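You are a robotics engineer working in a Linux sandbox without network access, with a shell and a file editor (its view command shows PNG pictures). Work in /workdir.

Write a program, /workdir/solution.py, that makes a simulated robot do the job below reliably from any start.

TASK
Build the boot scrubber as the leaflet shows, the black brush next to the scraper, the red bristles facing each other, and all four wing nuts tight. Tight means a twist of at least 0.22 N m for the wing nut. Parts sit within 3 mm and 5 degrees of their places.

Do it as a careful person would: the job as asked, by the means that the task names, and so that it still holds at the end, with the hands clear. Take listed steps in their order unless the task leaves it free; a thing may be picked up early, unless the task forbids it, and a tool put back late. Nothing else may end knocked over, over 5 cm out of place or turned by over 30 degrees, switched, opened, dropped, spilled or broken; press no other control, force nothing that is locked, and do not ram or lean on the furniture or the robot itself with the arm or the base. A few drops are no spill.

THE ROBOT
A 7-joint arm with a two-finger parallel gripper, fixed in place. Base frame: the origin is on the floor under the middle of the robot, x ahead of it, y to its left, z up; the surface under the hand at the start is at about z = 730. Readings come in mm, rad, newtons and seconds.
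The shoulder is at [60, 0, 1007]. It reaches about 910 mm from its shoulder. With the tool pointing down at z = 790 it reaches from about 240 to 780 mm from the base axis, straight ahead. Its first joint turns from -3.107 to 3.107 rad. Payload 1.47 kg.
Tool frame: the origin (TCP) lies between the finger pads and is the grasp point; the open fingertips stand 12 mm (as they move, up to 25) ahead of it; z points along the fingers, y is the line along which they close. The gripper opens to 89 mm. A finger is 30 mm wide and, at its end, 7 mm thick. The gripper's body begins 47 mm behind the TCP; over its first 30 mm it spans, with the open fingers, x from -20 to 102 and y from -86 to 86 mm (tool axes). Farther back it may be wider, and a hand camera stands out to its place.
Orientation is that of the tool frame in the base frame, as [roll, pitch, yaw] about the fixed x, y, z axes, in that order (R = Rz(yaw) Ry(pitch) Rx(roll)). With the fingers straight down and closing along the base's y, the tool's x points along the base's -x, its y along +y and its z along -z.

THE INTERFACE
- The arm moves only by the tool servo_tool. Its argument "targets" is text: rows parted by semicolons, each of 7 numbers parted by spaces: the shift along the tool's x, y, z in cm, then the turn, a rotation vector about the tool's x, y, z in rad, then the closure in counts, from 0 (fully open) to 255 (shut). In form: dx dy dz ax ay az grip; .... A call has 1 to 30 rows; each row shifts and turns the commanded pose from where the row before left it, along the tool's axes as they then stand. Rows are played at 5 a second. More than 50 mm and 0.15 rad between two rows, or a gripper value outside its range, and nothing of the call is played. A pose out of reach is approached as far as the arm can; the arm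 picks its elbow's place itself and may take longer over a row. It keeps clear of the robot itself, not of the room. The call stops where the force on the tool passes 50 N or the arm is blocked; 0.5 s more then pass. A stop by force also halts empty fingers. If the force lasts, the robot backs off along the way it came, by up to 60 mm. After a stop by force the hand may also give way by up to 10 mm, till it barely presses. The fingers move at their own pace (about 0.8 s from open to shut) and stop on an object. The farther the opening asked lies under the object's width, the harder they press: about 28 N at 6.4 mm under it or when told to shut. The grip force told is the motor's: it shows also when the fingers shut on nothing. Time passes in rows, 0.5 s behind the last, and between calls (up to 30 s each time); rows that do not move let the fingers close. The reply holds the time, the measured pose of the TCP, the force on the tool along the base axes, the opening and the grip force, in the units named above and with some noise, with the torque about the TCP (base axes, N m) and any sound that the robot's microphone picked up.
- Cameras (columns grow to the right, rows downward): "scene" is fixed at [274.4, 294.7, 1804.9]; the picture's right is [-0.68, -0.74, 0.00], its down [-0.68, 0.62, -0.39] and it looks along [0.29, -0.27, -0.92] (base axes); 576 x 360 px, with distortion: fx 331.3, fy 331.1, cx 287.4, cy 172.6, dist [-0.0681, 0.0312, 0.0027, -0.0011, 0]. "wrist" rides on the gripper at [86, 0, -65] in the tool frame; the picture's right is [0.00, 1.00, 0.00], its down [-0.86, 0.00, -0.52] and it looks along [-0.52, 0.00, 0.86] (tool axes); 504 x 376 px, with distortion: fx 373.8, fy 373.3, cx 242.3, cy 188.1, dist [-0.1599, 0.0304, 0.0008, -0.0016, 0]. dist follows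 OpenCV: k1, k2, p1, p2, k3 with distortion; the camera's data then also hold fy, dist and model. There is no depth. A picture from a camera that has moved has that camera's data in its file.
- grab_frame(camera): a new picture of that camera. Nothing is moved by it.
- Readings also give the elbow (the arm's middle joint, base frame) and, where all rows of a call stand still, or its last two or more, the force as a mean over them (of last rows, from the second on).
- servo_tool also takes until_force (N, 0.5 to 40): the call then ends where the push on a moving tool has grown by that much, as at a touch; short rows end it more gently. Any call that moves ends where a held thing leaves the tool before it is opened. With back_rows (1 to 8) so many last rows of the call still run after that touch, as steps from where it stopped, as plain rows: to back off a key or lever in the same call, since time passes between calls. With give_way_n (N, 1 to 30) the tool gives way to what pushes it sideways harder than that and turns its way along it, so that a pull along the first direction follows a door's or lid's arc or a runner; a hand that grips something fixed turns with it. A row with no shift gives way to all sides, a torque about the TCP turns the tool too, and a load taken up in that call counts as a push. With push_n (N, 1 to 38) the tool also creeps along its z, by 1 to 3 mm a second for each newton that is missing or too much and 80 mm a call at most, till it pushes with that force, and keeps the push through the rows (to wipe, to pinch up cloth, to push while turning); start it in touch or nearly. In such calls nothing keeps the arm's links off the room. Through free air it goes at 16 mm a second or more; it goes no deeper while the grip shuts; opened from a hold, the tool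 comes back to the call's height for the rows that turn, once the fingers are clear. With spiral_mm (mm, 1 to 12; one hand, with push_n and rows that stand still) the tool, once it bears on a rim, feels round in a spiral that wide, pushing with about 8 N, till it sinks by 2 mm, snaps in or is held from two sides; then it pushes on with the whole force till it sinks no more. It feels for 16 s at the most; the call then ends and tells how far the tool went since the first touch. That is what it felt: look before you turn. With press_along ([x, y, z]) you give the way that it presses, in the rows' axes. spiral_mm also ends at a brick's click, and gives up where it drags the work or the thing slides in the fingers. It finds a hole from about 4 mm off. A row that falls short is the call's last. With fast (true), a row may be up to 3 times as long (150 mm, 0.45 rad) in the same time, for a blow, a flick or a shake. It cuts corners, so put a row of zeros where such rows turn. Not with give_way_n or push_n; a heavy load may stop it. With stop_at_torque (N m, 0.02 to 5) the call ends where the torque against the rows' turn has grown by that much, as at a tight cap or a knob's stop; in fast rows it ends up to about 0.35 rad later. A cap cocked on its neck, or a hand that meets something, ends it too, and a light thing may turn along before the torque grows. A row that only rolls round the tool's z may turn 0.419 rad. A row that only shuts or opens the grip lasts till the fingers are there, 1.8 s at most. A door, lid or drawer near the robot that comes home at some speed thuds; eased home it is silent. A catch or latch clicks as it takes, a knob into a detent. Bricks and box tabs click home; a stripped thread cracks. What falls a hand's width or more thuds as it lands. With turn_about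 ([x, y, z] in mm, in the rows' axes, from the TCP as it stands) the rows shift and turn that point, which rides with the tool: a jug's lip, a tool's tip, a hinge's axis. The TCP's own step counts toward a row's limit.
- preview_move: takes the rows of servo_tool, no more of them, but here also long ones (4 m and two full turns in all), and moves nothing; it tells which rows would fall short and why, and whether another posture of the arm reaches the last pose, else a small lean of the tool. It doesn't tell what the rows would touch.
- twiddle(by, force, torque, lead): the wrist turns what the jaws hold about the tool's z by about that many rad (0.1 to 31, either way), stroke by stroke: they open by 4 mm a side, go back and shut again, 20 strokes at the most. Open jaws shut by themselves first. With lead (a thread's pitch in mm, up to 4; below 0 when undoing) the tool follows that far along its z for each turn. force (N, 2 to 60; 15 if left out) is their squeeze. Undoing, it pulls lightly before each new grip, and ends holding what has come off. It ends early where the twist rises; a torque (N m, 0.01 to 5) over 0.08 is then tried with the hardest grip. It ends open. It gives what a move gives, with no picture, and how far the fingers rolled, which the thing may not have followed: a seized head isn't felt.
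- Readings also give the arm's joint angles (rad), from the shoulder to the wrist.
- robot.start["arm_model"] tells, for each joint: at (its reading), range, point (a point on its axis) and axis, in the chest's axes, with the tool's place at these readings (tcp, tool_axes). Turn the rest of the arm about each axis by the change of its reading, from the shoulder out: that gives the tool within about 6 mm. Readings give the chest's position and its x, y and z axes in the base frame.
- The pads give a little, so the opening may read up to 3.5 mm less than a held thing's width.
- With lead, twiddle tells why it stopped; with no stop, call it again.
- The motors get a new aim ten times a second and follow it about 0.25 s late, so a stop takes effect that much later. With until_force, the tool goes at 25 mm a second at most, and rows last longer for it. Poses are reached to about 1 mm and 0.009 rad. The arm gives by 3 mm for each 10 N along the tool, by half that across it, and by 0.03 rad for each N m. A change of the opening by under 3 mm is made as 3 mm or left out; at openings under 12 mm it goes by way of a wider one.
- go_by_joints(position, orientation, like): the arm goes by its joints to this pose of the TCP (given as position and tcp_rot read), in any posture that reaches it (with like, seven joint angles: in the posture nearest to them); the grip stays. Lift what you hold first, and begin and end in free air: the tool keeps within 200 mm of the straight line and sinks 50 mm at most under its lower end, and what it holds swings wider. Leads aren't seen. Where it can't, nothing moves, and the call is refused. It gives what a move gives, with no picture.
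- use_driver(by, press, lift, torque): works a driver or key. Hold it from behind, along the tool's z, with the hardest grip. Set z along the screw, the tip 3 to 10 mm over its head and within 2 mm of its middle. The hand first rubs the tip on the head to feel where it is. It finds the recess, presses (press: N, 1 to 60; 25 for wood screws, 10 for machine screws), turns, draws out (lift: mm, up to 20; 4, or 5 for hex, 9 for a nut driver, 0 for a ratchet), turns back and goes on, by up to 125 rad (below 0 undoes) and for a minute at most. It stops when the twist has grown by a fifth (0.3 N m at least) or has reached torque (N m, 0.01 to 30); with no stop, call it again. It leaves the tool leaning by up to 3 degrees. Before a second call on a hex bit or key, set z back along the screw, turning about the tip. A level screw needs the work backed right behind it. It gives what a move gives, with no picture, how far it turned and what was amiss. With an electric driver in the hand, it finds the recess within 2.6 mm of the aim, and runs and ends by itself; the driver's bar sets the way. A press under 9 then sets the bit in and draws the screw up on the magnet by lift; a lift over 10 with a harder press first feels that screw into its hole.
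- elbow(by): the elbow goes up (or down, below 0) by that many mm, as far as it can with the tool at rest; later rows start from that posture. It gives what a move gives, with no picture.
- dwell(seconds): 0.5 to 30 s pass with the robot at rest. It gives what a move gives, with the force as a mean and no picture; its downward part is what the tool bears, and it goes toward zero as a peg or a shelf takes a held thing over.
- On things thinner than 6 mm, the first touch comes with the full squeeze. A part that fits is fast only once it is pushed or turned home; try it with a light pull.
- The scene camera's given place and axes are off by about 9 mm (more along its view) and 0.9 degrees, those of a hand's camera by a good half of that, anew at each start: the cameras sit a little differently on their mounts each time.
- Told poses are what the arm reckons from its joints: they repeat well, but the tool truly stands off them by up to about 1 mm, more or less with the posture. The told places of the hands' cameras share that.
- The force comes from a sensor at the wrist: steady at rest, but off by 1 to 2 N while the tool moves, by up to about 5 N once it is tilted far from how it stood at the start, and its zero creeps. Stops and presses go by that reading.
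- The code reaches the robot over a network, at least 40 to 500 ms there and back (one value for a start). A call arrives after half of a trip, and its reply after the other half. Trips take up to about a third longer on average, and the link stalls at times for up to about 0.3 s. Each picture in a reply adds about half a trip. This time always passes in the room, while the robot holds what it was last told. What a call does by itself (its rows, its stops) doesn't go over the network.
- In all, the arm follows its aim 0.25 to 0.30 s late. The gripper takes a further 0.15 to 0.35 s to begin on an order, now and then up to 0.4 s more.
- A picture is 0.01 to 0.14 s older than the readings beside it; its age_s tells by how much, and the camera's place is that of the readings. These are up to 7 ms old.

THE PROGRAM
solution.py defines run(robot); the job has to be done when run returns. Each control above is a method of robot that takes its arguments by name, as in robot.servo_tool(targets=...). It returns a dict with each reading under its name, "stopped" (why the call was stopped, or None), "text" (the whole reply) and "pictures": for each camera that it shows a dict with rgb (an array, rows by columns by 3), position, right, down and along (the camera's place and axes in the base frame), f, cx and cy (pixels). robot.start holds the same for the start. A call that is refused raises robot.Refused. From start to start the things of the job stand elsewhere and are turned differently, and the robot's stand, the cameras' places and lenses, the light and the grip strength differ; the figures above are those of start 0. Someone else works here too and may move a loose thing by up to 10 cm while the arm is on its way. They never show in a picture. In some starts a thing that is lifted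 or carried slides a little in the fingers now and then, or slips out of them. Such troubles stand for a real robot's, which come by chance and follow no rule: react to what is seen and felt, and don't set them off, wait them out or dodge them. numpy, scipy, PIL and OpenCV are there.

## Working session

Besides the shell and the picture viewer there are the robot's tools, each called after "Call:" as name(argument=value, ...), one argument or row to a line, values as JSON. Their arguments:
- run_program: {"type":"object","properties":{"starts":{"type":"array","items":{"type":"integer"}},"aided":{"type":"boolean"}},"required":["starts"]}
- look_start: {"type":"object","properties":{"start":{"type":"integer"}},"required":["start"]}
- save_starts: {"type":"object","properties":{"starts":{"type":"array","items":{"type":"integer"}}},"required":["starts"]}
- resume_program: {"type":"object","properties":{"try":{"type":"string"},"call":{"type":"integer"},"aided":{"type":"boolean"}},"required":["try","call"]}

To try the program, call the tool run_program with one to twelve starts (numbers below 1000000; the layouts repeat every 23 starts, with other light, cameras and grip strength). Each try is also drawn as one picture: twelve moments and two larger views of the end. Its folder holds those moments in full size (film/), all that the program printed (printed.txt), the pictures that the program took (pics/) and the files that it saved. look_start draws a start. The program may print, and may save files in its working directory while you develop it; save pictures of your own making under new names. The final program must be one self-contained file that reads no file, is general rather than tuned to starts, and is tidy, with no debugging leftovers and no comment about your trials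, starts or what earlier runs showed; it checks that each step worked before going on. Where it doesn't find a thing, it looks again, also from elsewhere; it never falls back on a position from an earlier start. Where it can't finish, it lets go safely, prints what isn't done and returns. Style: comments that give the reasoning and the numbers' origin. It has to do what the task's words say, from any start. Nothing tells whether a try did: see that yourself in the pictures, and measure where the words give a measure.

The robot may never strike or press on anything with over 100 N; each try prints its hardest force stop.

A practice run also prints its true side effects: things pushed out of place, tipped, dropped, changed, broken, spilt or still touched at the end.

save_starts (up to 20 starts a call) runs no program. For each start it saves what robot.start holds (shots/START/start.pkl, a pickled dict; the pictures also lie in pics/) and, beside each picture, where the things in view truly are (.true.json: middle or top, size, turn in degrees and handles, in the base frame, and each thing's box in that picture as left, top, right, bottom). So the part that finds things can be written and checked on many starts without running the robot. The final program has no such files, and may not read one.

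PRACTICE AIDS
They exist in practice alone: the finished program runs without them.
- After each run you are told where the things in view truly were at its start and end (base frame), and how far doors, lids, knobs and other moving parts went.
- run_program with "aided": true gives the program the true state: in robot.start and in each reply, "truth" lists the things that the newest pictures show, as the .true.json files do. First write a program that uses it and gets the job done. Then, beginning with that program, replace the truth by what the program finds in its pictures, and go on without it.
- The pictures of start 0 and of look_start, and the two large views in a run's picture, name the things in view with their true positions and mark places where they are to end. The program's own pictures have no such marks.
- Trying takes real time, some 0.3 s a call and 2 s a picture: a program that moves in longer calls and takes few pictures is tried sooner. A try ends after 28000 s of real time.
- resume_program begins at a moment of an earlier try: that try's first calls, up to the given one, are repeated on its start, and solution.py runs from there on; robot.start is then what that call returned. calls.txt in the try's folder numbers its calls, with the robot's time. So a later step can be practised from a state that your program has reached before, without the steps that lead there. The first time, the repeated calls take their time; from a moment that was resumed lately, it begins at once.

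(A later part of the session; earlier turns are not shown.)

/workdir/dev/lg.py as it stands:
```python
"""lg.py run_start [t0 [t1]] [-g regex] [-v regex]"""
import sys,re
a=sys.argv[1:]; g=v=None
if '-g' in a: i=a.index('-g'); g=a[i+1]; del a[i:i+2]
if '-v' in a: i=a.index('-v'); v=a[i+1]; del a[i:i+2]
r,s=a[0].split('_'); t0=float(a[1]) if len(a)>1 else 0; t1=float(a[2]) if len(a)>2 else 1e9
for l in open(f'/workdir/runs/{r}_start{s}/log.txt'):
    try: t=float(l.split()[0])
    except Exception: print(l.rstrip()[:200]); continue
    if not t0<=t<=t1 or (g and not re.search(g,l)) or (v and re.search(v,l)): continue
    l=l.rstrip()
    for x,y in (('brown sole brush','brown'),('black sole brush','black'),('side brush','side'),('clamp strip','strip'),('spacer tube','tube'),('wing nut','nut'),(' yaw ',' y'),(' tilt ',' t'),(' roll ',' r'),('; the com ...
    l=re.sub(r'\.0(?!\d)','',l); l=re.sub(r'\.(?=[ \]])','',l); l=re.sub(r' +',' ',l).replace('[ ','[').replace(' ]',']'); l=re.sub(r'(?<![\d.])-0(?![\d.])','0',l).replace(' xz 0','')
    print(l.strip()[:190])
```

```bash
cd /workdir/dev; sed -n 1,290p p7_job.py
```

```text
# ----------------------------------------------------------------------------------------
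# The job
# ----------------------------------------------------------------------------------------
PITCH = 1.25    # M8
TIGHT = 0.36    # N m: well over the 0.22 asked for, whatever the sensor's noise of about 0.02
# A nut is turned like a key: the fingers stand 13 mm apart round its wings, clear of the 8 mm stud, so the
# wings have 0.35 rad of play each way. Opened to 47 mm the fingers pass round the wings' 39.
KEY_SLOT, KEY_PLAY, KEY_FREE = 13.0, 0.35, 47.0
# The fingertips' height over a nut's foot: for turning it, and for pinching its wings above the stud's end.
KEY_HEIGHT, PINCH_HEIGHT = 12.5, STUD_TOP - NUT_SEAT + 1.6
# The leaflet's steps: the kind of part, and its seats in the base's frame.
STEPS = [
    (BROWN, [shift(x) @ turn(Z, 90) for x in POCKETS_X[:0:-1]]),
    (BLACK, [shift(POCKETS_X[0]) @ turn(Z, 90)]),
    (SCRAPER, [shift(SLOT_X) @ turn(Z, 90)]),
    (TUBE, [shift(x, y) for x, y in STUDS]),
    (SIDE, [shift(12, y, BRUSH_SEAT) @ turn(Z, 180 if y > 0 else 0) for y in STUDS_Y]),
    (STRIP, [shift(12, y, STRIP_SEAT) for y in STUDS_Y]),
    (NUT, [shift(x, y, THREAD_START) for x, y in STUDS]),
]
# The height of each long part in its middle, where it is pressed home.
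TOPS = {BROWN: 38.0, BLACK: 38.0, SCRAPER: 44.0, SIDE: 34.0, STRIP: 3.0}
# A hole takes its stud from about 1 mm off, and the arm is true to about as much; so these aims are tried in turn.
AIMS = [(0, 0), (-1.2, 0), (1.2, 0), (0, -1.2), (0, 1.2), (-1.2, -1.2), (1.2, 1.2), (-1.2, 1.2), (1.2, -1.2), (-2.4, 0), (2.4, 0)]
HAND_CORNERS = np.vstack([solid.corners for solid in GRIPPER_BODY] + [box((-15, 15), (-52, 52), (0, 24)).corners])


class Hand:
    """Moving about over the kit, and looking at it."""

    def __init__(self, robot):
        self.arm = Arm(robot)
        self.kinematics = self.arm.kinematics
        # Over the tallest thing, a nut on its stud (101 mm), with 12 mm to spare.
        self.safe_height = ROUGH_PLATE_HEIGHT + 113
        # What is in the fingers, its pose in the tool frame, its width there, and the pose it was taken from.
        self.part = self.held = self.width = self.origin = None

    def lowest(self, tool):
        points = HAND_CORNERS if self.part is None else np.vstack([HAND_CORNERS, carry(self.held, self.part.kind.corners)])
        return carry(tool, points)[:, 2].min()

    def raised(self, tool, height):
        """The pose from which all of the hand and its load is above `height`, drawn in as far as the reach needs."""
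        tool = shift(z=max(0, height - self.lowest(tool))) @ tool
        inward = pose(2 * unit((self.kinematics.shoulder - tool[:3, 3]) * (1, 1, 0)))
        while self.kinematics.stretch(tool) > STRETCH - 9 and tool[0, 3] > 300:
            tool = inward @ tool
        return tool

    def rise(self, height=None):
        goal = self.raised(self.arm.target, height or self.safe_height)
        if goal[2, 3] > self.arm.target[2, 3] + 1:
            self.arm.move(goal)

    def way_is_clear(self, first, last):
        for joints in np.linspace(first, last, 16):
            tool, points, _ = self.kinematics.forward(joints)
            if min(self.lowest(tool), points[5:, 2].min() - WRIST_RADIUS) < self.safe_height - 6:
                return False
        return True

    def cross_to(self, goal):
        """Up, and over everything to above the goal."""
        arm, solve = self.arm, self.kinematics.solve
        posture = solve(goal)
        for extra in (0, 20, 45, 80, 130) if posture is not None else ():
            start, end = (self.raised(T, self.safe_height + extra) for T in (arm.target, goal))
            first, last = solve(start, arm.joints), solve(end, posture)
            first = arm.joints if first is None else first
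            if last is None or not self.way_is_clear(first, last):
                continue
            self.rise(self.safe_height + extra)
            if abs(last - first).max() < 0.3 and not arm.adrift:
                return arm.move(end)
            # A long swing that is refused may still be made in parts.
            if arm.swing_to(end, last) or all(arm.swing_to(self.kinematics.forward(joints)[0], joints)
                                              for joints in np.linspace(first, last, 4)[1:]):
                return
            arm.adrift = False
        raise Trouble("no clear way was found")

    def bearing(self, point):
        return np.degrees(np.arctan2(point[1], point[0] - self.kinematics.shoulder[0]))

    def look_at(self, point, distance, turned=0, tilts=(25, 31, 15, 40, 5)):
        """A picture with the point in its middle; `turned` is the camera's bearing, from pointing away from the robot."""
        for more, aside, tilt in itertools.product((0, 30, 60), (turned, turned / 2, 0, 35, -35), tilts):
            tool = pointing(self.bearing(point) + aside, tilt)
            tool = placed(tool, point - carry(tool @ self.arm.mount, (distance + more) * Z))
            if self.lowest(tool) > self.safe_height - 4 and self.kinematics.solve(tool) is not None:
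                self.cross_to(tool)
                return self.arm.picture()
        return None

    def look_round(self, point, distance, bearings, opening=FULLY_OPEN, **options):
        self.arm.set_opening(opening)
        views = [view for view in (self.look_at(point, distance, turned, **options) for turned in bearings) if view]
        if not views:
            raise Trouble("the camera cannot be brought there")
        return views


class Job(Hand):
    def __init__(self, robot):
        super().__init__(robot)
        LOG['arm'] = self.arm  #DEV
        self.scene, self.base_in_doubt = None, False

    # -- Finding the base and the parts --

    def find_base(self):
        arm = self.arm
        for x, y in ((640, 0), (640, 220), (640, -220), (480, 0), (480, 250), (480, -250)):
            views = self.look_round(np.array([x, y, ROUGH_PLATE_HEIGHT]), 370, (0,), tilts=(31, 20, 40))
            arm.balance = colour_balance(views[0])
            views[0].set_balance(arm.balance)
            for base in plates_in(views[0])[:2]:
                # From several sides and with several openings, so that camera and base can be told apart.
                for turned, opening in ((100, 40), (-100, FULLY_OPEN), (-30, 15)):
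                    views += self.look_round(base[:3, 3], 290, (turned,), opening, tilts=(10, 20, 31))
                arm.mount, base = calibrate(views, base)
                value, _ = contrast([PLATE_OUTLINE], base, views, [finger_bodies(v.tool, v.opening) for v in views])
                log('base', base[:3, 3], heading(base), value, 'mount', six(step_between(STATED_MOUNT, arm.mount)))  #DEV
                if value > 0.65:
                    self.scene, self.safe_height = Scene(base), base[2, 3] + 113
                    pickle.dump((arm.mount, arm.balance, base), open('calibration.pkl', 'wb'))  #DEV
                    return views
        raise Trouble("the base was not found")

    def check_base(self):
        """After a bump, see whether the base is still where it was."""
        if self.base_in_doubt:
            self.scene.follow_base(self.look_round(self.scene.base[:3, 3], 330, (0, 80, -80)))
            log('   base checked', self.scene.base_rating[0], six(self.scene.base_rating[1]))  #DEV
            self.base_in_doubt = False

    def take_in(self, views, least=CONVINCING):
        self.scene.forget_what_has_gone(views)
        known = list(self.scene.parts)  #DEV
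        self.scene.search(views, least)
        for p in self.scene.parts:  #DEV
            if p not in known: log('   found', desc(p), p.value, true_of(p, views[-1]))  #DEV
        note(views[-1], self.scene.parts)  #DEV

    def look_over(self, x, y, distance=340, turned=0):
        """A picture of a place given in the board's frame."""
        self.arm.set_opening(FULLY_OPEN)
        return self.look_at(carry(self.scene.board, (x, y, BOARD_TOP)), distance, turned, tilts=(31, 40, 20, 10, 0))

    def survey(self, earlier):
        views = [self.look_over(x, y) for x, y in ((50, 280), (-170, 280), (-170, -280), (50, -280))]
        self.take_in(earlier + [view for view in views if view])

    def search_for(self, kind):
        """Look round where it was last seen, then all over the table, and again from other sides."""
        grid = [(x, y) for y in (-280, 0, 280, 430, -430) for x in (50, -150, -300)]
        last = self.scene.last_seen.get(kind)
        if last is not None:
            last = carry(inverse(self.scene.board), last)[:2]
            grid = [last] + sorted(grid, key=lambda spot: np.linalg.norm(spot - last))
        earlier = []
        for turned, least in ((0, CONVINCING), (70, 0.6), (-70, STILL_THERE)):
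            for x, y in grid:
                view = self.look_over(x, y, 300, turned)
                if view:
                    earlier = earlier[-1:] + [view]
                    self.take_in(earlier, least)
                if self.scene.loose(kind):
                    return
        raise GiveUp(f"no loose {kind.name} was found")

    # -- Taking a part --

    def close_in(self, part, seats):
        """Bring the open fingers over a part, look at it from there, and return the plan that still holds."""
        arm, scene, views = self.arm, self.scene, []
        if part.kind.small or part.tries > 1:
            views = self.look_round(part.middle, 245, ((0,), (60, -60), (-100, 0), (100, 0))[(part.tries - 1) % 4])
        elif part.kind in (BROWN, BLACK):    # from straight above only one ragged end shows, so first look broadside
            views = self.look_round(part.middle, 245, ((heading(part.T) - self.bearing(part.middle)) % 180 - 90,))
        for _ in range(5):
            if views:
                if not scene.confirm(part, views[-2:]):
                    log('   not confirmed', views[-1].n, desc(part), part.value, true_of(part, views[-1])); note(views[-1], [part])  #DEV
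                    scene.forget(part)
                    self.take_in(views[-1:])
                    raise Trouble("it is not where it was")
                log('   seen', views[-1].n, desc(part), part.value, true_of(part, views[-1]))  #DEV
                self.take_in(views[-1:])
            planner = Planner(scene, self.kinematics, part, arm.target)
            plan = planner.plan(seats)
            if plan is None:
                raise Trouble("the hand cannot get at it")
            if isinstance(plan, Shove):
                if len(views) > 1:
                    return planner, plan
                views += self.look_round(part.middle, 245, (60,))
                continue
            grasp = plan.grasp
            above = self.raised(grasp.tool, carry(part.T, part.kind.corners)[:, 2].max() + 15)
            arm.set_opening(grasp.opening)
            off = step_between(arm.target, above)
            if views and np.linalg.norm(off[:3]) < 15 and np.linalg.norm(off[3:]) < 0.4:
                if np.linalg.norm(off * (1, 1, 0, 30, 30, 30)) > 3:
                    arm.move(above)
                log('   plan', 'final' if plan.final else 'stage', attitude(grasp.tool), 'w', grasp.width, grasp.opening, 'cost', grasp.cost, 'grounded' * grasp.grounded, 'rough' * grasp.rough, '->', plan.goal[:3, 3], attitude(plan.goal @ inverse(part.T) @ grasp.tool))  #DEV
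                return planner, plan
            self.cross_to(above)
            arm.move(above)
            views.append(arm.picture())
        raise Trouble("its pose would not settle")

    def descend(self, tool, opening):
        arm = self.arm
        if abs(arm.opening - opening) > 3:
            arm.grip(opening)
        if arm.feel(tool, 6, 5) and arm.tool[2, 3] > tool[2, 3] + 3:
            raise Trouble("the fingers met something")

    def push(self, part, shove):
        arm = self.arm
        log('   shove', attitude(shove.tool), shove.tool[:3, 3], shove.way)  #DEV
        arm.set_opening(0)
        self.cross_to(shove.tool)
        arm.move(self.raised(shove.tool, carry(part.T, part.kind.corners)[:, 2].max() + 15))
        self.descend(shove.tool, 0)
        arm.feel(pose(shove.way) @ shove.tool, 7, 2.5)
        log('     pushed', (arm.tool - shove.tool)[:3, 3], arm.force, arm.stopped)  #DEV
        part.T = shove.result
        arm.move(pose(-8 * unit(shove.way)) @ arm.target)
        self.rise()

    def take(self, part, grasp):
        arm = self.arm
        self.descend(shift(z=5 if grasp.grounded else 0) @ grasp.tool, grasp.opening)
        if grasp.grounded:
            arm.feel(shift(z=-5) @ grasp.tool, 3)
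        arm.grip(0)
        log('   grip', arm.opening, 'off', six(step_between(grasp.tool, arm.tool))[:3], 'f', arm.force)  #DEV
        if arm.opening < 1.5 or abs(arm.opening - grasp.width) > (20 if grasp.rough else 2 if grasp.width < 5 else 3.5):
            raise Trouble(f"the fingers closed to {arm.opening:.0f} mm")
        # Closing centres the part between the pads; in the other two directions it stays where it was.
        held = inverse(grasp.tool) @ part.T
        held[:3, 3] -= step_between(grasp.tool, arm.tool)[:3] * (1, 0, 1)
        if not part.kind.small:    # pads that lean on a long part roll it about half way square to themselves
            middle = pose(carry(held, part.kind.middle))
            held = middle @ pose(rotation=rotation_of(swing(held[:3, 1], Y * np.sign(held[1, 1])) / 2)) @ inverse(middle) @ held
        self.part, self.held, self.width, self.origin = part, held, arm.opening, part.T

    def measure_in_hand(self):
        """Follow a slide of the held part; False if the picture leaves its pose in doubt."""
        if self.arm.opening < self.width - min(8, self.width / 2):
            raise Trouble("it slipped in the fingers")
        view = self.arm.picture()
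        held = pose_in_hand(self.part.kind, self.held, view)
        log_hand(self, view, held)  #DEV
        if held is not None:
            self.held = held
        return held is not None

    def let_go(self):
        self.part.T = self.arm.tool @ self.held
        self.arm.grip(self.arm.opening + RELEASE)
        self.part = None

    # -- Putting it down, or building it in --

    def put_down(self, goal):
        arm, part = self.arm, self.part
        self.cross_to(goal @ inverse(self.held))
        self.measure_in_hand()
        tool = goal @ inverse(self.held)
        arm.move(shift(z=22) @ tool)
        if not arm.feel(shift(z=4) @ tool, 4, 4):
            arm.feel(shift(z=-8) @ tool, 3)
        log('   put down dz', arm.tool[2, 3] - tool[2, 3], arm.stopped is not None)  #DEV
        self.let_go()
        self.rise()
        if part.kind.small and lean_of(part) < 35:
            part.T = (self.scene.resting_poses(part.kind, stood_up(part)) + [part.T])[0]

    def enter(self, seated, way):
        """Lower the part from over its seat till it is guided. `seated` is the tool's pose at the end, `way` mm under that."""
        arm, kind = self.arm, self.part.kind
        mouth = shift(z=way) @ seated

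        def is_in():    # told by the reading: far out, the arm gives by a millimetre a newton before a touch ends a move
            return arm.tool[2, 3] < mouth[2, 3] - 3.5
```

```bash
cd /workdir/dev; sed -n 290,563p p7_job.py
```

```text
        if arm.feel(shift(z=3) @ mouth, 5, 5):
            log('   too high', arm.tool[2, 3] - mouth[2, 3], 'f', arm.force)  #DEV
            return False
        arm.feel(shift(z=-6.5) @ mouth, 3)
        if is_in():
            return True
        log('   touch at', arm.tool[2, 3] - mouth[2, 3], 'f', arm.force, 't', arm.torque * 100)  #DEV
        if kind in (SIDE, STRIP):    # pressed on one stud, these would pivot in the fingers
            return False
        # A graze on the edge gives way to a firmer push; a true miss is felt out in a spiral.
        arm.feel(shift(z=-9) @ mouth, 7)
        log('   firmer', arm.tool[2, 3] - mouth[2, 3], 'f', arm.force, 'stopped' * bool(arm.stopped))  #DEV
        if is_in():
            return True
        self.base_in_doubt = True
        arm.rows([STILL] * 2, push_n=8, spiral_mm=4, press_along=(arm.tool[:3, :3].T @ -Z).round(4).tolist())
        log('   spiral to', (arm.tool - seated)[:3, 3], 'way', way, arm.stopped)  #DEV
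        # Far off its aim, a small part has only slid down beside the stud.
        return bool(arm.stopped) and is_in() and np.linalg.norm((arm.tool - seated)[:2, 3]) < (4.5 if kind.small else 8)

    def build_in(self, planner, goal):
        """Lower the held part into a seat, and return its pose there."""
        arm, kind = self.arm, self.part.kind
        way = self.scene.base[2, 3] + ENTRY[kind] - carry(goal, kind.corners)[:, 2].min()
        for count, (dx, dy) in enumerate(AIMS if kind in (SIDE, STRIP) else AIMS[:5]):
            self.cross_to(shift(z=way) @ goal @ inverse(self.held))
            if not self.measure_in_hand() and count > 3 or not planner.can_build_in(self.held, self.width, goal, spare=0):
                break
            seated = shift(dx, dy) @ goal @ inverse(self.held)
            arm.move(shift(z=way + 15) @ seated)
            if self.enter(seated, way):
                drop = planner.drop(seated, self.width)
                if arm.tool[2, 3] > seated[2, 3] + drop + 2:
                    arm.feel(shift(z=seated[2, 3] + drop + 1 - arm.target[2, 3]) @ arm.target, 14, 4)
                log('   lowered', (arm.tool - seated)[:3, 3], 'drop', drop, 'f', arm.force, 'stopped' * bool(arm.stopped))  #DEV
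                return goal
        raise Trouble("it would not go in")

    def press_on(self, point):
        """Press with shut fingers on a point from above, and return by how much higher they got no farther."""
        arm = self.arm
        self.rise(point[2] + 14)
        tool = arm.target
        tip = np.r_[carry(tool, fingertip(0) * Z)[:2], finger_points(tool, 0)[:, 2].min()]
        tool = self.raised(pose(point - tip) @ tool, 0)
        arm.rows([0] + arm.steps_to(shift(z=12) @ tool, 30))
        arm.feel(shift(z=-12) @ tool, 10, 2.5)
        return arm.tool[2, 3] - tool[2, 3]

    def is_seated(self, part, goal):
        """Whether a part that was let go sits in its place: a long one is pressed home and felt, a tube is looked at."""
        kind = part.kind
        if kind is TUBE:
            self.rise()
            for turned in (0, 70, -70):
                view = self.look_at(carry(goal, kind.middle), 230, turned) if turned else self.arm.picture()
                blockers = view and self.scene.blockers(kind, goal, [view], part)
                T = view and fit(kind.features, goal, [view], blockers, FLAT / (8, 8, 1, 1, 1, 8), pose(goal[:3, 3]), (2, 0.6))
                log('   seated?', view and (view.n, contrast(kind.features, T, [view], blockers), (T - goal)[:3, 3]))  #DEV
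                if view and contrast(kind.features, T, [view], blockers)[0] > 0.4 and np.linalg.norm((T - goal)[:3, 3]) < 3:
                    return True
            return False
        # A part on two studs may hang askew; pressing on either end frees it.
        for along in (0, 40, -40, 0) if kind in (SIDE, STRIP) else (0,):
            excess = self.press_on(carry(goal, (along, 0, TOPS[kind])))
            log('   pressed', along, excess, 'f', self.arm.force)  #DEV
            if excess < -2:
                return False
            if along == 0 and excess < 2:
                return True
        return False

    # -- Turning the nuts --

    def key_pose(self, tool, nut, height):
        """The pose nearest to `tool` with the fingertips so high on a nut, as upright over it as the reach allows."""
        tips = nut.T[:3, 3] + height * Z
        away = unit((tips - self.kinematics.shoulder) * (1, 1, 0))
        for lean in np.radians(np.arange(0, 12, 0.5)):
            rotation = rotation_of(swing(tool[:3, 2], unit(away * np.tan(lean) - Z))) @ tool[:3, :3]
            key = pose(tips, rotation) @ shift(z=-fingertip(KEY_SLOT))
            if self.kinematics.stretch(key) < STRETCH - 2:
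                break
        return key

    def steps_to_key(self, nut, height):
        return self.arm.steps_to(self.key_pose(self.arm.target, nut, height), 5, eased=False)

    def tighten(self, nut, idle_force, idle_torque):
        """Pinch the wings and turn on in small steps. True once the twist, measured at rest, is enough."""
        arm = self.arm

        def twist():
            return (idle_torque - arm.torque) @ arm.tool[:3, 2]

        # Fingers that pinch the stud instead would feel its friction as a twist, so they are set higher then.
        for higher in (0, 1, 2):
            arm.rows([KEY_SLOT] * bool(higher) + self.steps_to_key(nut, PINCH_HEIGHT + higher) + [0, STILL])
            log('     pinch', higher, arm.joints[6], twist(), 'w', arm.opening, arm.squeeze)  #DEV
            if arm.opening < 6 or twist() >= TIGHT:
                break
        else:
            return False
        while twist() < TIGHT and arm.opening > 1.5 and arm.joints[6] < 2.85:
            arm.rows(rolling(0.12 if twist() < 0.22 else 0.06) + [STILL] * 2)
            log('     twist', arm.joints[6], twist(), 'w', arm.opening, arm.squeeze, 'f', arm.force)  #DEV
            if np.linalg.norm((arm.force - idle_force)[:2]) > 9:    # it has only one wing, and would drag the base
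                return False
        return twist() >= TIGHT and arm.opening > 1.5

    def turn_nut(self, nut, snug):
        """With the open fingers round a nut, turn it down in half turns till it is snug, and then tight."""
        arm, idle = self.arm, (self.arm.force, self.arm.torque)
        seat = self.scene.base[2, 3] + NUT_SEAT
        # The thread is 5.6 turns long. Each stroke ends at 1.6 rad of the last joint, which leaves 1.2 to tighten with.
        for _ in range(17):
            if snug:
                if nut.T[2, 3] < seat + 4:    # the count of turns is rough
                    nut.T[2, 3] = seat
                nut.tight = self.tighten(nut, *idle)
                if nut.tight or arm.opening < 1.5:
                    break
            back = rolling(-np.pi - KEY_PLAY) if arm.joints[6] > 1.0 else []
            arm.rows([KEY_FREE if back else KEY_SLOT] + self.steps_to_key(nut, KEY_HEIGHT) + back + [KEY_SLOT])
            start = arm.joints[6]
            snug = not arm.rows(rolling(1.6 - start), stop_at_torque=0.1)
            log('     stroke', start, arm.joints[6], 'z', nut.T[2, 3] - seat, 'f', arm.force, 'tz', arm.torque[2] * 100, 'w', arm.opening, 'stopped' * snug)  #DEV
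            nut.T[2, 3] = max(seat, nut.T[2, 3] - PITCH * max(0, arm.joints[6] - start - KEY_PLAY) / (2 * np.pi))
            if snug:
                arm.rows(rolling(-0.25))    # the fingers come square to the wings
        log('   tight' if nut.tight else '   NOT TIGHT', 'z', nut.T[2, 3] - seat)  #DEV
        nut.T = placed(turn(Z, heading(arm.tool)), nut.T[:3, 3])
        arm.grip(KEY_FREE)
        if not nut.tight:
            self.base_in_doubt = True
            raise Trouble("the nut did not get tight")

    def revisit(self, nut):
        """Look at a nut on its stud, and go on turning it from where it is."""
        arm, scene = self.arm, self.scene
        self.check_base()
        views = []
        for turned in (0, 80, -80):
            views += self.look_round(nut.middle, 215, (turned,))
            if scene.follow_nut(nut, views):
                break
        else:
            scene.forget(nut)
            raise Trouble("the nut is not on its stud")
        log('   nut seen', views[-1].n, desc(nut), nut.value, 'z', nut.T[2, 3] - scene.base[2, 3] - NUT_SEAT, true_of(nut, views[-1]))  #DEV
        snug = nut.T[2, 3] < scene.base[2, 3] + NUT_SEAT + 4
        if snug:
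            nut.T[2, 3] = scene.base[2, 3] + NUT_SEAT
        keys = [self.key_pose(pointing(heading(nut.T) + half), nut, PINCH_HEIGHT if snug else KEY_HEIGHT) for half in (0, 180)]
        key = min(keys, key=lambda T: abs((heading(T) - self.bearing(T[:3, 3]) + 150) % 360 - 180))
        arm.set_opening(KEY_FREE)
        self.cross_to(key)
        self.descend(key, KEY_FREE)
        self.turn_nut(nut, snug)

    # -- The steps in their order --

    def attempt(self, kind, seats):
        """One go at bringing a part nearer to being built in."""
        scene = self.scene
        if scene.slack_nuts():
            return self.revisit(scene.slack_nuts()[0])
        self.check_base()
        seats = self.empty(kind, seats)
        if not scene.loose(kind):
            self.search_for(kind)
        # What stands goes first, and what is near the robot before what lies behind it.
        part = min(scene.loose(kind), key=lambda p: (p.tries, lean_of(p) > 35, np.linalg.norm(p.middle[:2])))
        log('fetch', desc(part), 'call', LOG['call'])  #DEV
        part.tries += 1
        planner, plan = self.close_in(part, seats)
        if isinstance(plan, Shove):
            return self.push(part, plan)
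        self.take(part, plan.grasp)
        if not plan.final:
            self.put_down(plan.goal)
            part.tries = 0
            return
        goal = self.build_in(planner, plan.goal)
        self.let_go()
        if kind is not NUT and not self.is_seated(part, goal):
            self.base_in_doubt = True
            raise Trouble("it does not sit in its place")
        part.T, part.built_in = goal, True
        if kind is NUT:
            self.turn_nut(part, snug=False)

    def empty(self, kind, seats):
        filled = [part.middle for part in self.scene.parts if part.kind is kind and part.built_in]
        seats = [self.scene.base @ seat for seat in seats]
        return [seat for seat in seats if all(np.linalg.norm((carry(seat, kind.middle) - middle)[:2]) > 20 for middle in filled)]

    def lay_aside(self):
        """Put the held part down on a free spot, or else back. The scraper only stands where it came from."""
        part = self.part
        self.rise()
        part.T = self.arm.tool @ self.held
        planner = Planner(self.scene, self.kinematics, part, self.arm.target)
        spots = [] if part.kind is SCRAPER else planner.free_spots()
        goals = (goal for leans in planner.leans(False) for goal in planner.ways_down(self.held, self.width, spots, leans))
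        self.put_down(next(goals, self.origin))

    def recover(self):
        """Free the hand after a step has gone wrong."""
        arm = self.arm
        for _ in range(3):
            try:
                if self.part is not None:
                    arm.grip(0)
                    if arm.opening > 1.5:
                        return self.lay_aside()
                    self.part.T = arm.tool @ self.held
                    self.scene.forget(self.part)
                    self.part = None
                if arm.closure == 255:
                    arm.grip(arm.opening + RELEASE)
                return self.rise()
            except Trouble as trouble:
                log('TROUBLE in recover', trouble)  #DEV
                arm.rows(arm.steps_to(shift(z=15) @ arm.target, 10))
        if self.part is not None:
            arm.feel(shift(z=-200) @ arm.target, 4, 4)
            self.let_go()

    def persist(self, is_done, action, tries, failure):
        """Repeat an action, clearing up after each mishap, till its aim is reached."""
        for _ in range(tries):
            if is_done():
                return
            if self.scene: checkpoint(self)  #DEV
            try:
                action()
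            except Trouble as trouble:
                log('TROUBLE', trouble)  #DEV
                self.recover()
        if not is_done():
            raise GiveUp(failure)

    def carry_out(self, kind, seats):
        self.persist(lambda: not self.empty(kind, seats) and not self.scene.slack_nuts(), lambda: self.attempt(kind, seats),
                     7 * len(seats) + 5, f"a {kind.name} could not be built in")

    def build(self):
        self.persist(lambda: self.scene, lambda: self.survey(self.find_base()), 3, "the base was not found")
        for kind, seats in STEPS:
            self.carry_out(kind, seats)
        # Each nut is tried once more: its neighbour may have drawn the strip down since.
        for part in self.scene.parts:
            part.tight = False
        self.carry_out(*STEPS[-1])


def run(robot):
    robot = Spy(robot)  #DEV
    job = Job(robot)
    restore(job)  #DEV
    try:
        job.build()
        print("The boot scrubber is built, and its four wing nuts are tight.")
    except Exception as reason:    # whatever went wrong, what is held has to be put down
        log(traceback.format_exc())  #DEV
        built = [part.kind for part in job.scene.parts if part.built_in and (part.tight or part.kind is not NUT)] if job.scene else []
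        left = [f"{kind.count - built.count(kind)} x {kind.name}" for kind, _ in STEPS if built.count(kind) < kind.count]
        print(f"Not finished: {reason}. Not built in: {', '.join(left) or 'nothing'}.")
    finally:  #DEV
        log('end', time.time() - LOG['t0'])  #DEV
    job.recover()
    job.arm.rows(job.arm.steps_to(job.raised(job.arm.target, job.safe_height + 60), 45))
```

```bash
cd /workdir/dev; cat p5_arm.py; python3 lg.py 018_8 | awk '$1>480 && $1<640' | cut -c1-220 | head -70
```

```text
# ----------------------------------------------------------------------------------------
# The arm
# ----------------------------------------------------------------------------------------
STRETCH = 639.0    # shoulder to wrist; the elbow is straight, and locks, at about 645
MOST_FOLDED = 2.75    # rad at the elbow; from about 3 on, the wrist comes too near the arm's own foot
FULLY_OPEN = 89.0
STILL = np.zeros(6)


class Trouble(Exception):
    """A step did not work, and has to be begun anew."""


class GiveUp(Exception):
    """The job cannot be finished."""


def pointing(yaw, tilt=0.0):
    """Fingers down with the camera towards `yaw`, then tilted so that the camera rises."""
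    return turn(Z, yaw) @ turn(Y, -tilt) @ turn(X, 180)


def rolling(angle):
    """Steps that roll the hand about its axis; a row may roll by 0.419 rad."""
    count = int(abs(angle) / 0.41) + 1
    return [np.r_[0, 0, 0, 0, 0, angle / count]] * count


class Kinematics:
    def __init__(self, start):
        model, chest = start["arm_model"], pose(start["chest position"], np.array(start["chest axes"]).T)
        self.home, self.limits = np.array(model["at"]), np.array(model["range"])
        self.points, self.axes = carry(chest, model["point"]), unit(np.array(model["axis"]) @ chest[:3, :3].T)
        self.tool = chest @ pose(model["tcp"], rotation_of(vector_of(np.array(model["tool_axes"]).T)))
        self.shoulder = self.points[1]
        wrist = carry(inverse(self.tool), self.points[5])
        self.hand_length, self.wrist_offset = -wrist[2], np.hypot(*wrist[:2])

    def forward(self, joints):
        """The tool's pose, and a point on each joint's axis with its direction."""
        T, points, axes = np.eye(4), [], []
        for point, axis, angle in zip(self.points, self.axes, joints - self.home):
            points.append(T[:3, :3] @ point + T[:3, 3])
            axes.append(T[:3, :3] @ axis)
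            R = rotation_of(axis * angle)
            T = T @ pose(point - R @ point, R)
        return T @ self.tool, np.array(points), np.array(axes)

    def stretch(self, T):
        """An estimate of the distance from shoulder to wrist, which lies beside the tool's axis."""
        flange = carry(inverse(T), self.shoulder) + self.hand_length * Z
        return np.hypot(np.hypot(*flange[:2]) - self.wrist_offset, flange[2])

    def solve(self, T, near=None, spare=0.0):
        """Joint angles for a pose with the elbow up, or None if it is not in reach with so many mm to spare."""
        if self.stretch(T) > STRETCH - spare + 5:
            return None
        wrist = carry(T, -self.hand_length * Z) - self.shoulder
        azimuth = np.arctan2(wrist[1], wrist[0])
        roll = azimuth - np.arctan2(T[0, 1], -T[1, 1])
        joints = np.array([azimuth, 0.4, 0, 1.5, 0, 1, roll] if near is None else near, float)
        for _ in range(40):
            reached, points, axes = self.forward(joints)
            error = np.r_[(T[:3, 3] - reached[:3, 3]) / 300, vector_of(T[:3, :3] @ reached[:3, :3].T)]
            J = np.vstack([np.cross(axes, reached[:3, 3] - points).T / 300, axes.T, 0.03 * np.eye(7)[2]])
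            step = np.linalg.solve(J.T @ J + 1e-4 * np.eye(7), J.T @ np.r_[error, -0.03 * joints[2]])
            if np.linalg.norm(step) < 2e-3:
                break
            joints += step * min(1, 0.4 / abs(step).max())
        if near is None:
            joints[6] = (joints[6] + np.pi) % (2 * np.pi) - np.pi
        inside = (joints > self.limits[:, 0] + 0.08).all() and (joints < self.limits[:, 1] - 0.08).all()
        comfortable = np.linalg.norm(points[5] - self.shoulder) < STRETCH - spare and 0.5 < joints[3] < MOST_FOLDED - spare / 60
        return joints if inside and comfortable and np.linalg.norm(error) < 2e-3 else None


class Arm:
    """The robot's controls, in terms of the tool poses that go with the hand camera's pictures."""

    def __init__(self, robot):
        self.robot, self.kinematics = robot, Kinematics(robot.start)
        self.mount, self.balance = STATED_MOUNT, np.ones(3)
        # The readings stand off those poses by a millimetre or two, which every picture measures.
        self.offsets, self.closure = [np.zeros(3)], 0
        self.take(robot.start)
        # The commanded pose, and whether it had to be guessed from the reading since the last move by the joints.
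        self.aim, self.adrift = self.reading, False

    def take(self, reply):
        self.reading = pose(reply["position"], Rotation.from_euler("xyz", reply["tcp_rot"]).as_matrix())
        self.joints, self.opening = np.array(reply["joint angles"]), reply["grip_width"]
        self.force, self.torque = np.array(reply["wrist_force"]), np.array(reply["wrist_torque"])
        self.squeeze, self.stopped = reply["gripper_force"], reply["stopped"]
        self.clock = reply["clock"]  #DEV

    @property
    def offset(self):
        return pose(np.mean(self.offsets[-6:], 0))

    @property
    def tool(self):
        return self.offset @ self.reading

    @property
    def target(self):
        """The commanded pose; unlike the reading it is free of the joints' play."""
        return self.offset @ self.aim

    def picture(self):
        view = View(self.robot.grab_frame(camera="wrist")["pictures"]["wrist"], self.opening, self.mount, self.balance)
        self.offsets.append(view.tool[:3, 3] - self.reading[:3, 3])
        keep(view)  #DEV
        return view

    def rows(self, steps, **options):
        """Play steps: shifts and turns (mm and rad, in the tool's axes), or openings. True if they ran to their end."""
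        for first in range(0, len(steps), 30):
            path, rows = [self.aim], []
            for step in steps[first:first + 30]:
                if np.isscalar(step):
                    self.set_opening(step)
                    step = STILL
                path += [nudged(path[-1], step * share) for share in (0.25, 0.5, 0.75, 1)]
                rows.append(" ".join(f"{value:.5f}" for value in (*step[:3] / 10, *step[3:])) + f" {self.closure}")
            self.take(self.robot.servo_tool(targets="; ".join(rows), **options))
            if self.stopped:    # the commanded pose is then as far along the rows as the tool got
                self.aim = min(path, key=lambda T: np.linalg.norm(step_between(T, self.reading) * (1, 1, 1, 50, 50, 50)))
            else:
                self.aim = path[-1]
            if np.linalg.norm((self.aim - self.reading)[:3, 3]) > 2.5 and "push_n" not in options: log('     astray', (self.reading - self.aim)[:3, 3], self.force, len(rows), options, bool(self.stopped))  #DEV
            if "push_n" in options or np.linalg.norm((self.aim - self.reading)[:3, 3]) > 18:
                self.aim, self.adrift = self.reading, True
            if self.stopped:
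                return False
        return True

    def steps_to(self, goal, pace, eased=True):
        """A straight way from the commanded pose, at most `pace` mm and 0.14 rad a row."""
        start = self.target
        way, twist = goal[:3, 3] - start[:3, 3], step_between(start, goal)[3:]
        count = int(max(np.linalg.norm(way) / pace, np.linalg.norm(twist) / 0.14) * (1.6 if eased else 1)) + 1
        shares = np.linspace(0, 1, count + 1)
        if eased:
            shares = (1 - np.cos(np.pi * shares)) / 2
        path = [pose(start[:3, 3] + way * s, start[:3, :3] @ rotation_of(twist * s)) for s in shares]
        return [step_between(a, b) for a, b in zip(path, path[1:])]

    def move(self, goal, pace=45, **options):
        """Go straight to a pose where nothing should be in the way."""
        if not self.rows(self.steps_to(goal, pace, eased=not options), **options):
            raise Trouble(f"a move was stopped ({self.stopped})")

    def feel(self, goal, force, pace=1.0):
        """Go straight towards a pose; True if a touch ended the move."""
        return not self.rows(self.steps_to(goal, pace, eased=False), until_force=force)

    def swing_to(self, goal, joints):
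        """Go to a pose by the joints; False if the robot finds no way there."""
        asked = inverse(self.offset) @ goal
        try:
            self.take(self.robot.go_by_joints(position=asked[:3, 3].tolist(), like=joints.tolist(),
                                              orientation=Rotation.from_matrix(asked[:3, :3]).as_euler("xyz").tolist()))
        except self.robot.Refused:
            log('   swing refused', goal[:3, 3], attitude(goal), self.joints.round(2).tolist(), joints.round(2).tolist())  #DEV
            return False
        self.aim, self.adrift = self.reading if self.stopped else asked, bool(self.stopped)
        if self.stopped:
            raise Trouble(f"a move was stopped ({self.stopped})")
        return True

    def set_opening(self, millimetres):
        """The fingers take up this opening during the next move."""
        self.closure = int(np.clip(round((FULLY_OPEN - millimetres) / 0.349), 0, 255))

    def grip(self, millimetres):
        self.rows([millimetres])
481.9 grip 19.6 off [-0.3 0.1 0.1] f [0.1 0.2 -0.1]
485.6 in hand 63 [-0.3 0 0] [0.7 62] w 19.6 tube [752.7 232.9 878.8] y-15 t0 | [753 232 879] y11 t180
495.1 lowered [0 -0.3 3.6] drop 2.92 f [0.1 0.2 -0.4]
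497.6 seated? (64 (0.9223027229309082 112) array([-0.2 0.1 0]))
497.6 fetch side [659.1 397.9 758.9] y170 t0 call 292
501.8 seen 65 side [661.5 397.3 759.8] y170 t6 xz -4 [0.72 0.88] | [659 398 758] y-101 t0
503.9 plan final y-10 t4 r-4 w 57 75 cost 0 -> [684.7 234 784.7] y0 t0 r0
508.6 grip 57.3 off [0.3 0.4 0] f [0.6 -0.3 0.9]
511.5 in hand 66 [0.2 8.8 2.5] [0.28 52 1] w 57.3 side [683.9 220.1 869.8] y180 t2 xz -2 | [682 219 877] y-90 t4
516.3 touch at -0.35 f [0 -0.2 0] t [3 -4 0]
518 in hand 67 [0.2 0 -0.1] [0.99 52] w 56.8 side [684.8 220.4 878.5] y180 t0 | [683 220 886] y-90 t6
522.6 touch at -0.62 f [0.6 0.2 0.2] t [2 -10 0]
525.8 in hand 68 [-0.2 0 0] [0.98 52] w 56.8 side [684.4 220.7 878.8] y-180 t0 | [683 220 886] y-90 t6
530.3 touch at -0.89 f [0.3 -0.2 0.1] t [2 -6 0]
532 in hand 69 [0 0 0] [0.98 52] w 56.8 side [684.3 220.7 879.1] y-180 t0 | [683 220 886] y-90 t6
536.4 touch at -0.74 f [0.3 -0.1 0.2] t [2 -3 1]
538.1 in hand 70 [0 0 0] [0.98 52] w 56.8 side [683.9 221.1 879.6] y-180 t0 | [682 220 887] y-90 t6
542.7 touch at -0.76 f [0.3 -0.3 1.3] t [3 -7 0]
545.1 in hand 71 [0 0 0] [0.98 52] w 56.8 side [684.5 220.1 877.8] y-180 t0 | [683 219 885] y-90 t6
550.2 touch at -0.81 f [0.3 -0.3 0.2] t [4 0 1]
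551 astray [-1.6 -0.2 -3.7] [0.6 -0.2 -2.4] 1 {} False
551.8 in hand 72 [0 0 0] [0.98 52] w 56.8 side [684.5 220.8 878.5] y-180 t0 | [683 220 886] y-90 t6
556.1 touch at -0.78 f [0.6 -0.1 0.6] t [3 -9 0]
558.5 in hand 73 [0 0 0] [0.98 52] w 56.8 side [683.9 220.7 877.9] y-180 t0 | [683 220 885] y-90 t6
562.5 touch at -0.23 f [0.1 -0.4 0.4] t [4 -3 0]
564.4 in hand 74 [0 0 0] [0.98 52] w 56.8 side [684.1 220.4 878.8] y-180 t0 | [683 220 886] y-90 t6
568.6 touch at -0.84 f [0.4 -0.2 0.8] t [7 -24 1]
569.5 astray [-0.9 -0.1 -2.8] [0.3 -0.3 -2.7] 1 {} False
570.4 in hand 75 [0 0 0] [0.98 52] w 56.8 side [683.6 220.4 879] y-180 t0 | [682 220 886] y-90 t6
574.8 touch at -0.54 f [0.6 0 -0.2] t [2 -10 1]
576.5 in hand 76 [0 0 0] [0.98 52] w 56.8 side [683.7 220.3 878.7] y-180 t0 | [682 220 886] y-90 t6
584.1 astray [-0.4 0.5 4.6] [-5.8 -1.2 5.9] 12 {'until_force': 14} False
584.1 lowered [-0.4 0.5 5.6] drop 0 f [-5.8 -1.2 5.9]
586.1 astray [-0.4 0.6 4.5] [0.2 0.2 0.4] 1 {} False
592.1 pressed 0 0.79 f [1.1 0.2 1.1]
592.1 fetch side [697.4 487.2 758.8] y-180 t0 call 369
596.7 seen 77 side [697.5 486.8 758.8] y-178 t0 [0.59 0.95] | [698 487 758] y-90 t0
598.3 plan stage y2 t25 r0 w 57 75 cost 32.2 -> [363.5 351.3 730.7] y42 t25 r0
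602.4 grip 56.8 off [0.2 -0.7 0.4] f [0.4 -0.1 0.1]
607.1 in hand 78 [0 0.2 -0.1] [0.98 52] w 56.8 side [372.5 341.4 878.5] y-138 t0 | [373 340 877] y-48 t0
612.5 put down dz -0.07 True
615.6 fetch side [372.5 341.1 747.6] y-138 t0 call 384
615.6 TROUBLE no clear way was found
615.6 fetch side [372.5 341.1 747.6] y-138 t0 call 384
625.6 seen 80 side [373.3 340.8 748] y-138 t0 [0.96 0.98] | [373 340 747] y-48 t0
625.6 TROUBLE no clear way was found
625.6 fetch side [373.3 340.8 748] y-138 t0 call 389
631.4 seen 82 side [373.9 340.1 748] y-138 t0 [0.94 0.92] | [373 340 747] y-48 t0
631.4 TROUBLE no clear way was found
631.4 fetch side [373.9 340.1 748] y-138 t0 call 393
639.2 seen 84 side [373 340.9 748] y-138 t0 [0.95 0.97] | [373 340 747] y-48 t0
639.2 TROUBLE no clear way was found
639.2 fetch side [373 340.9 748] y-138 t0 call 397
```

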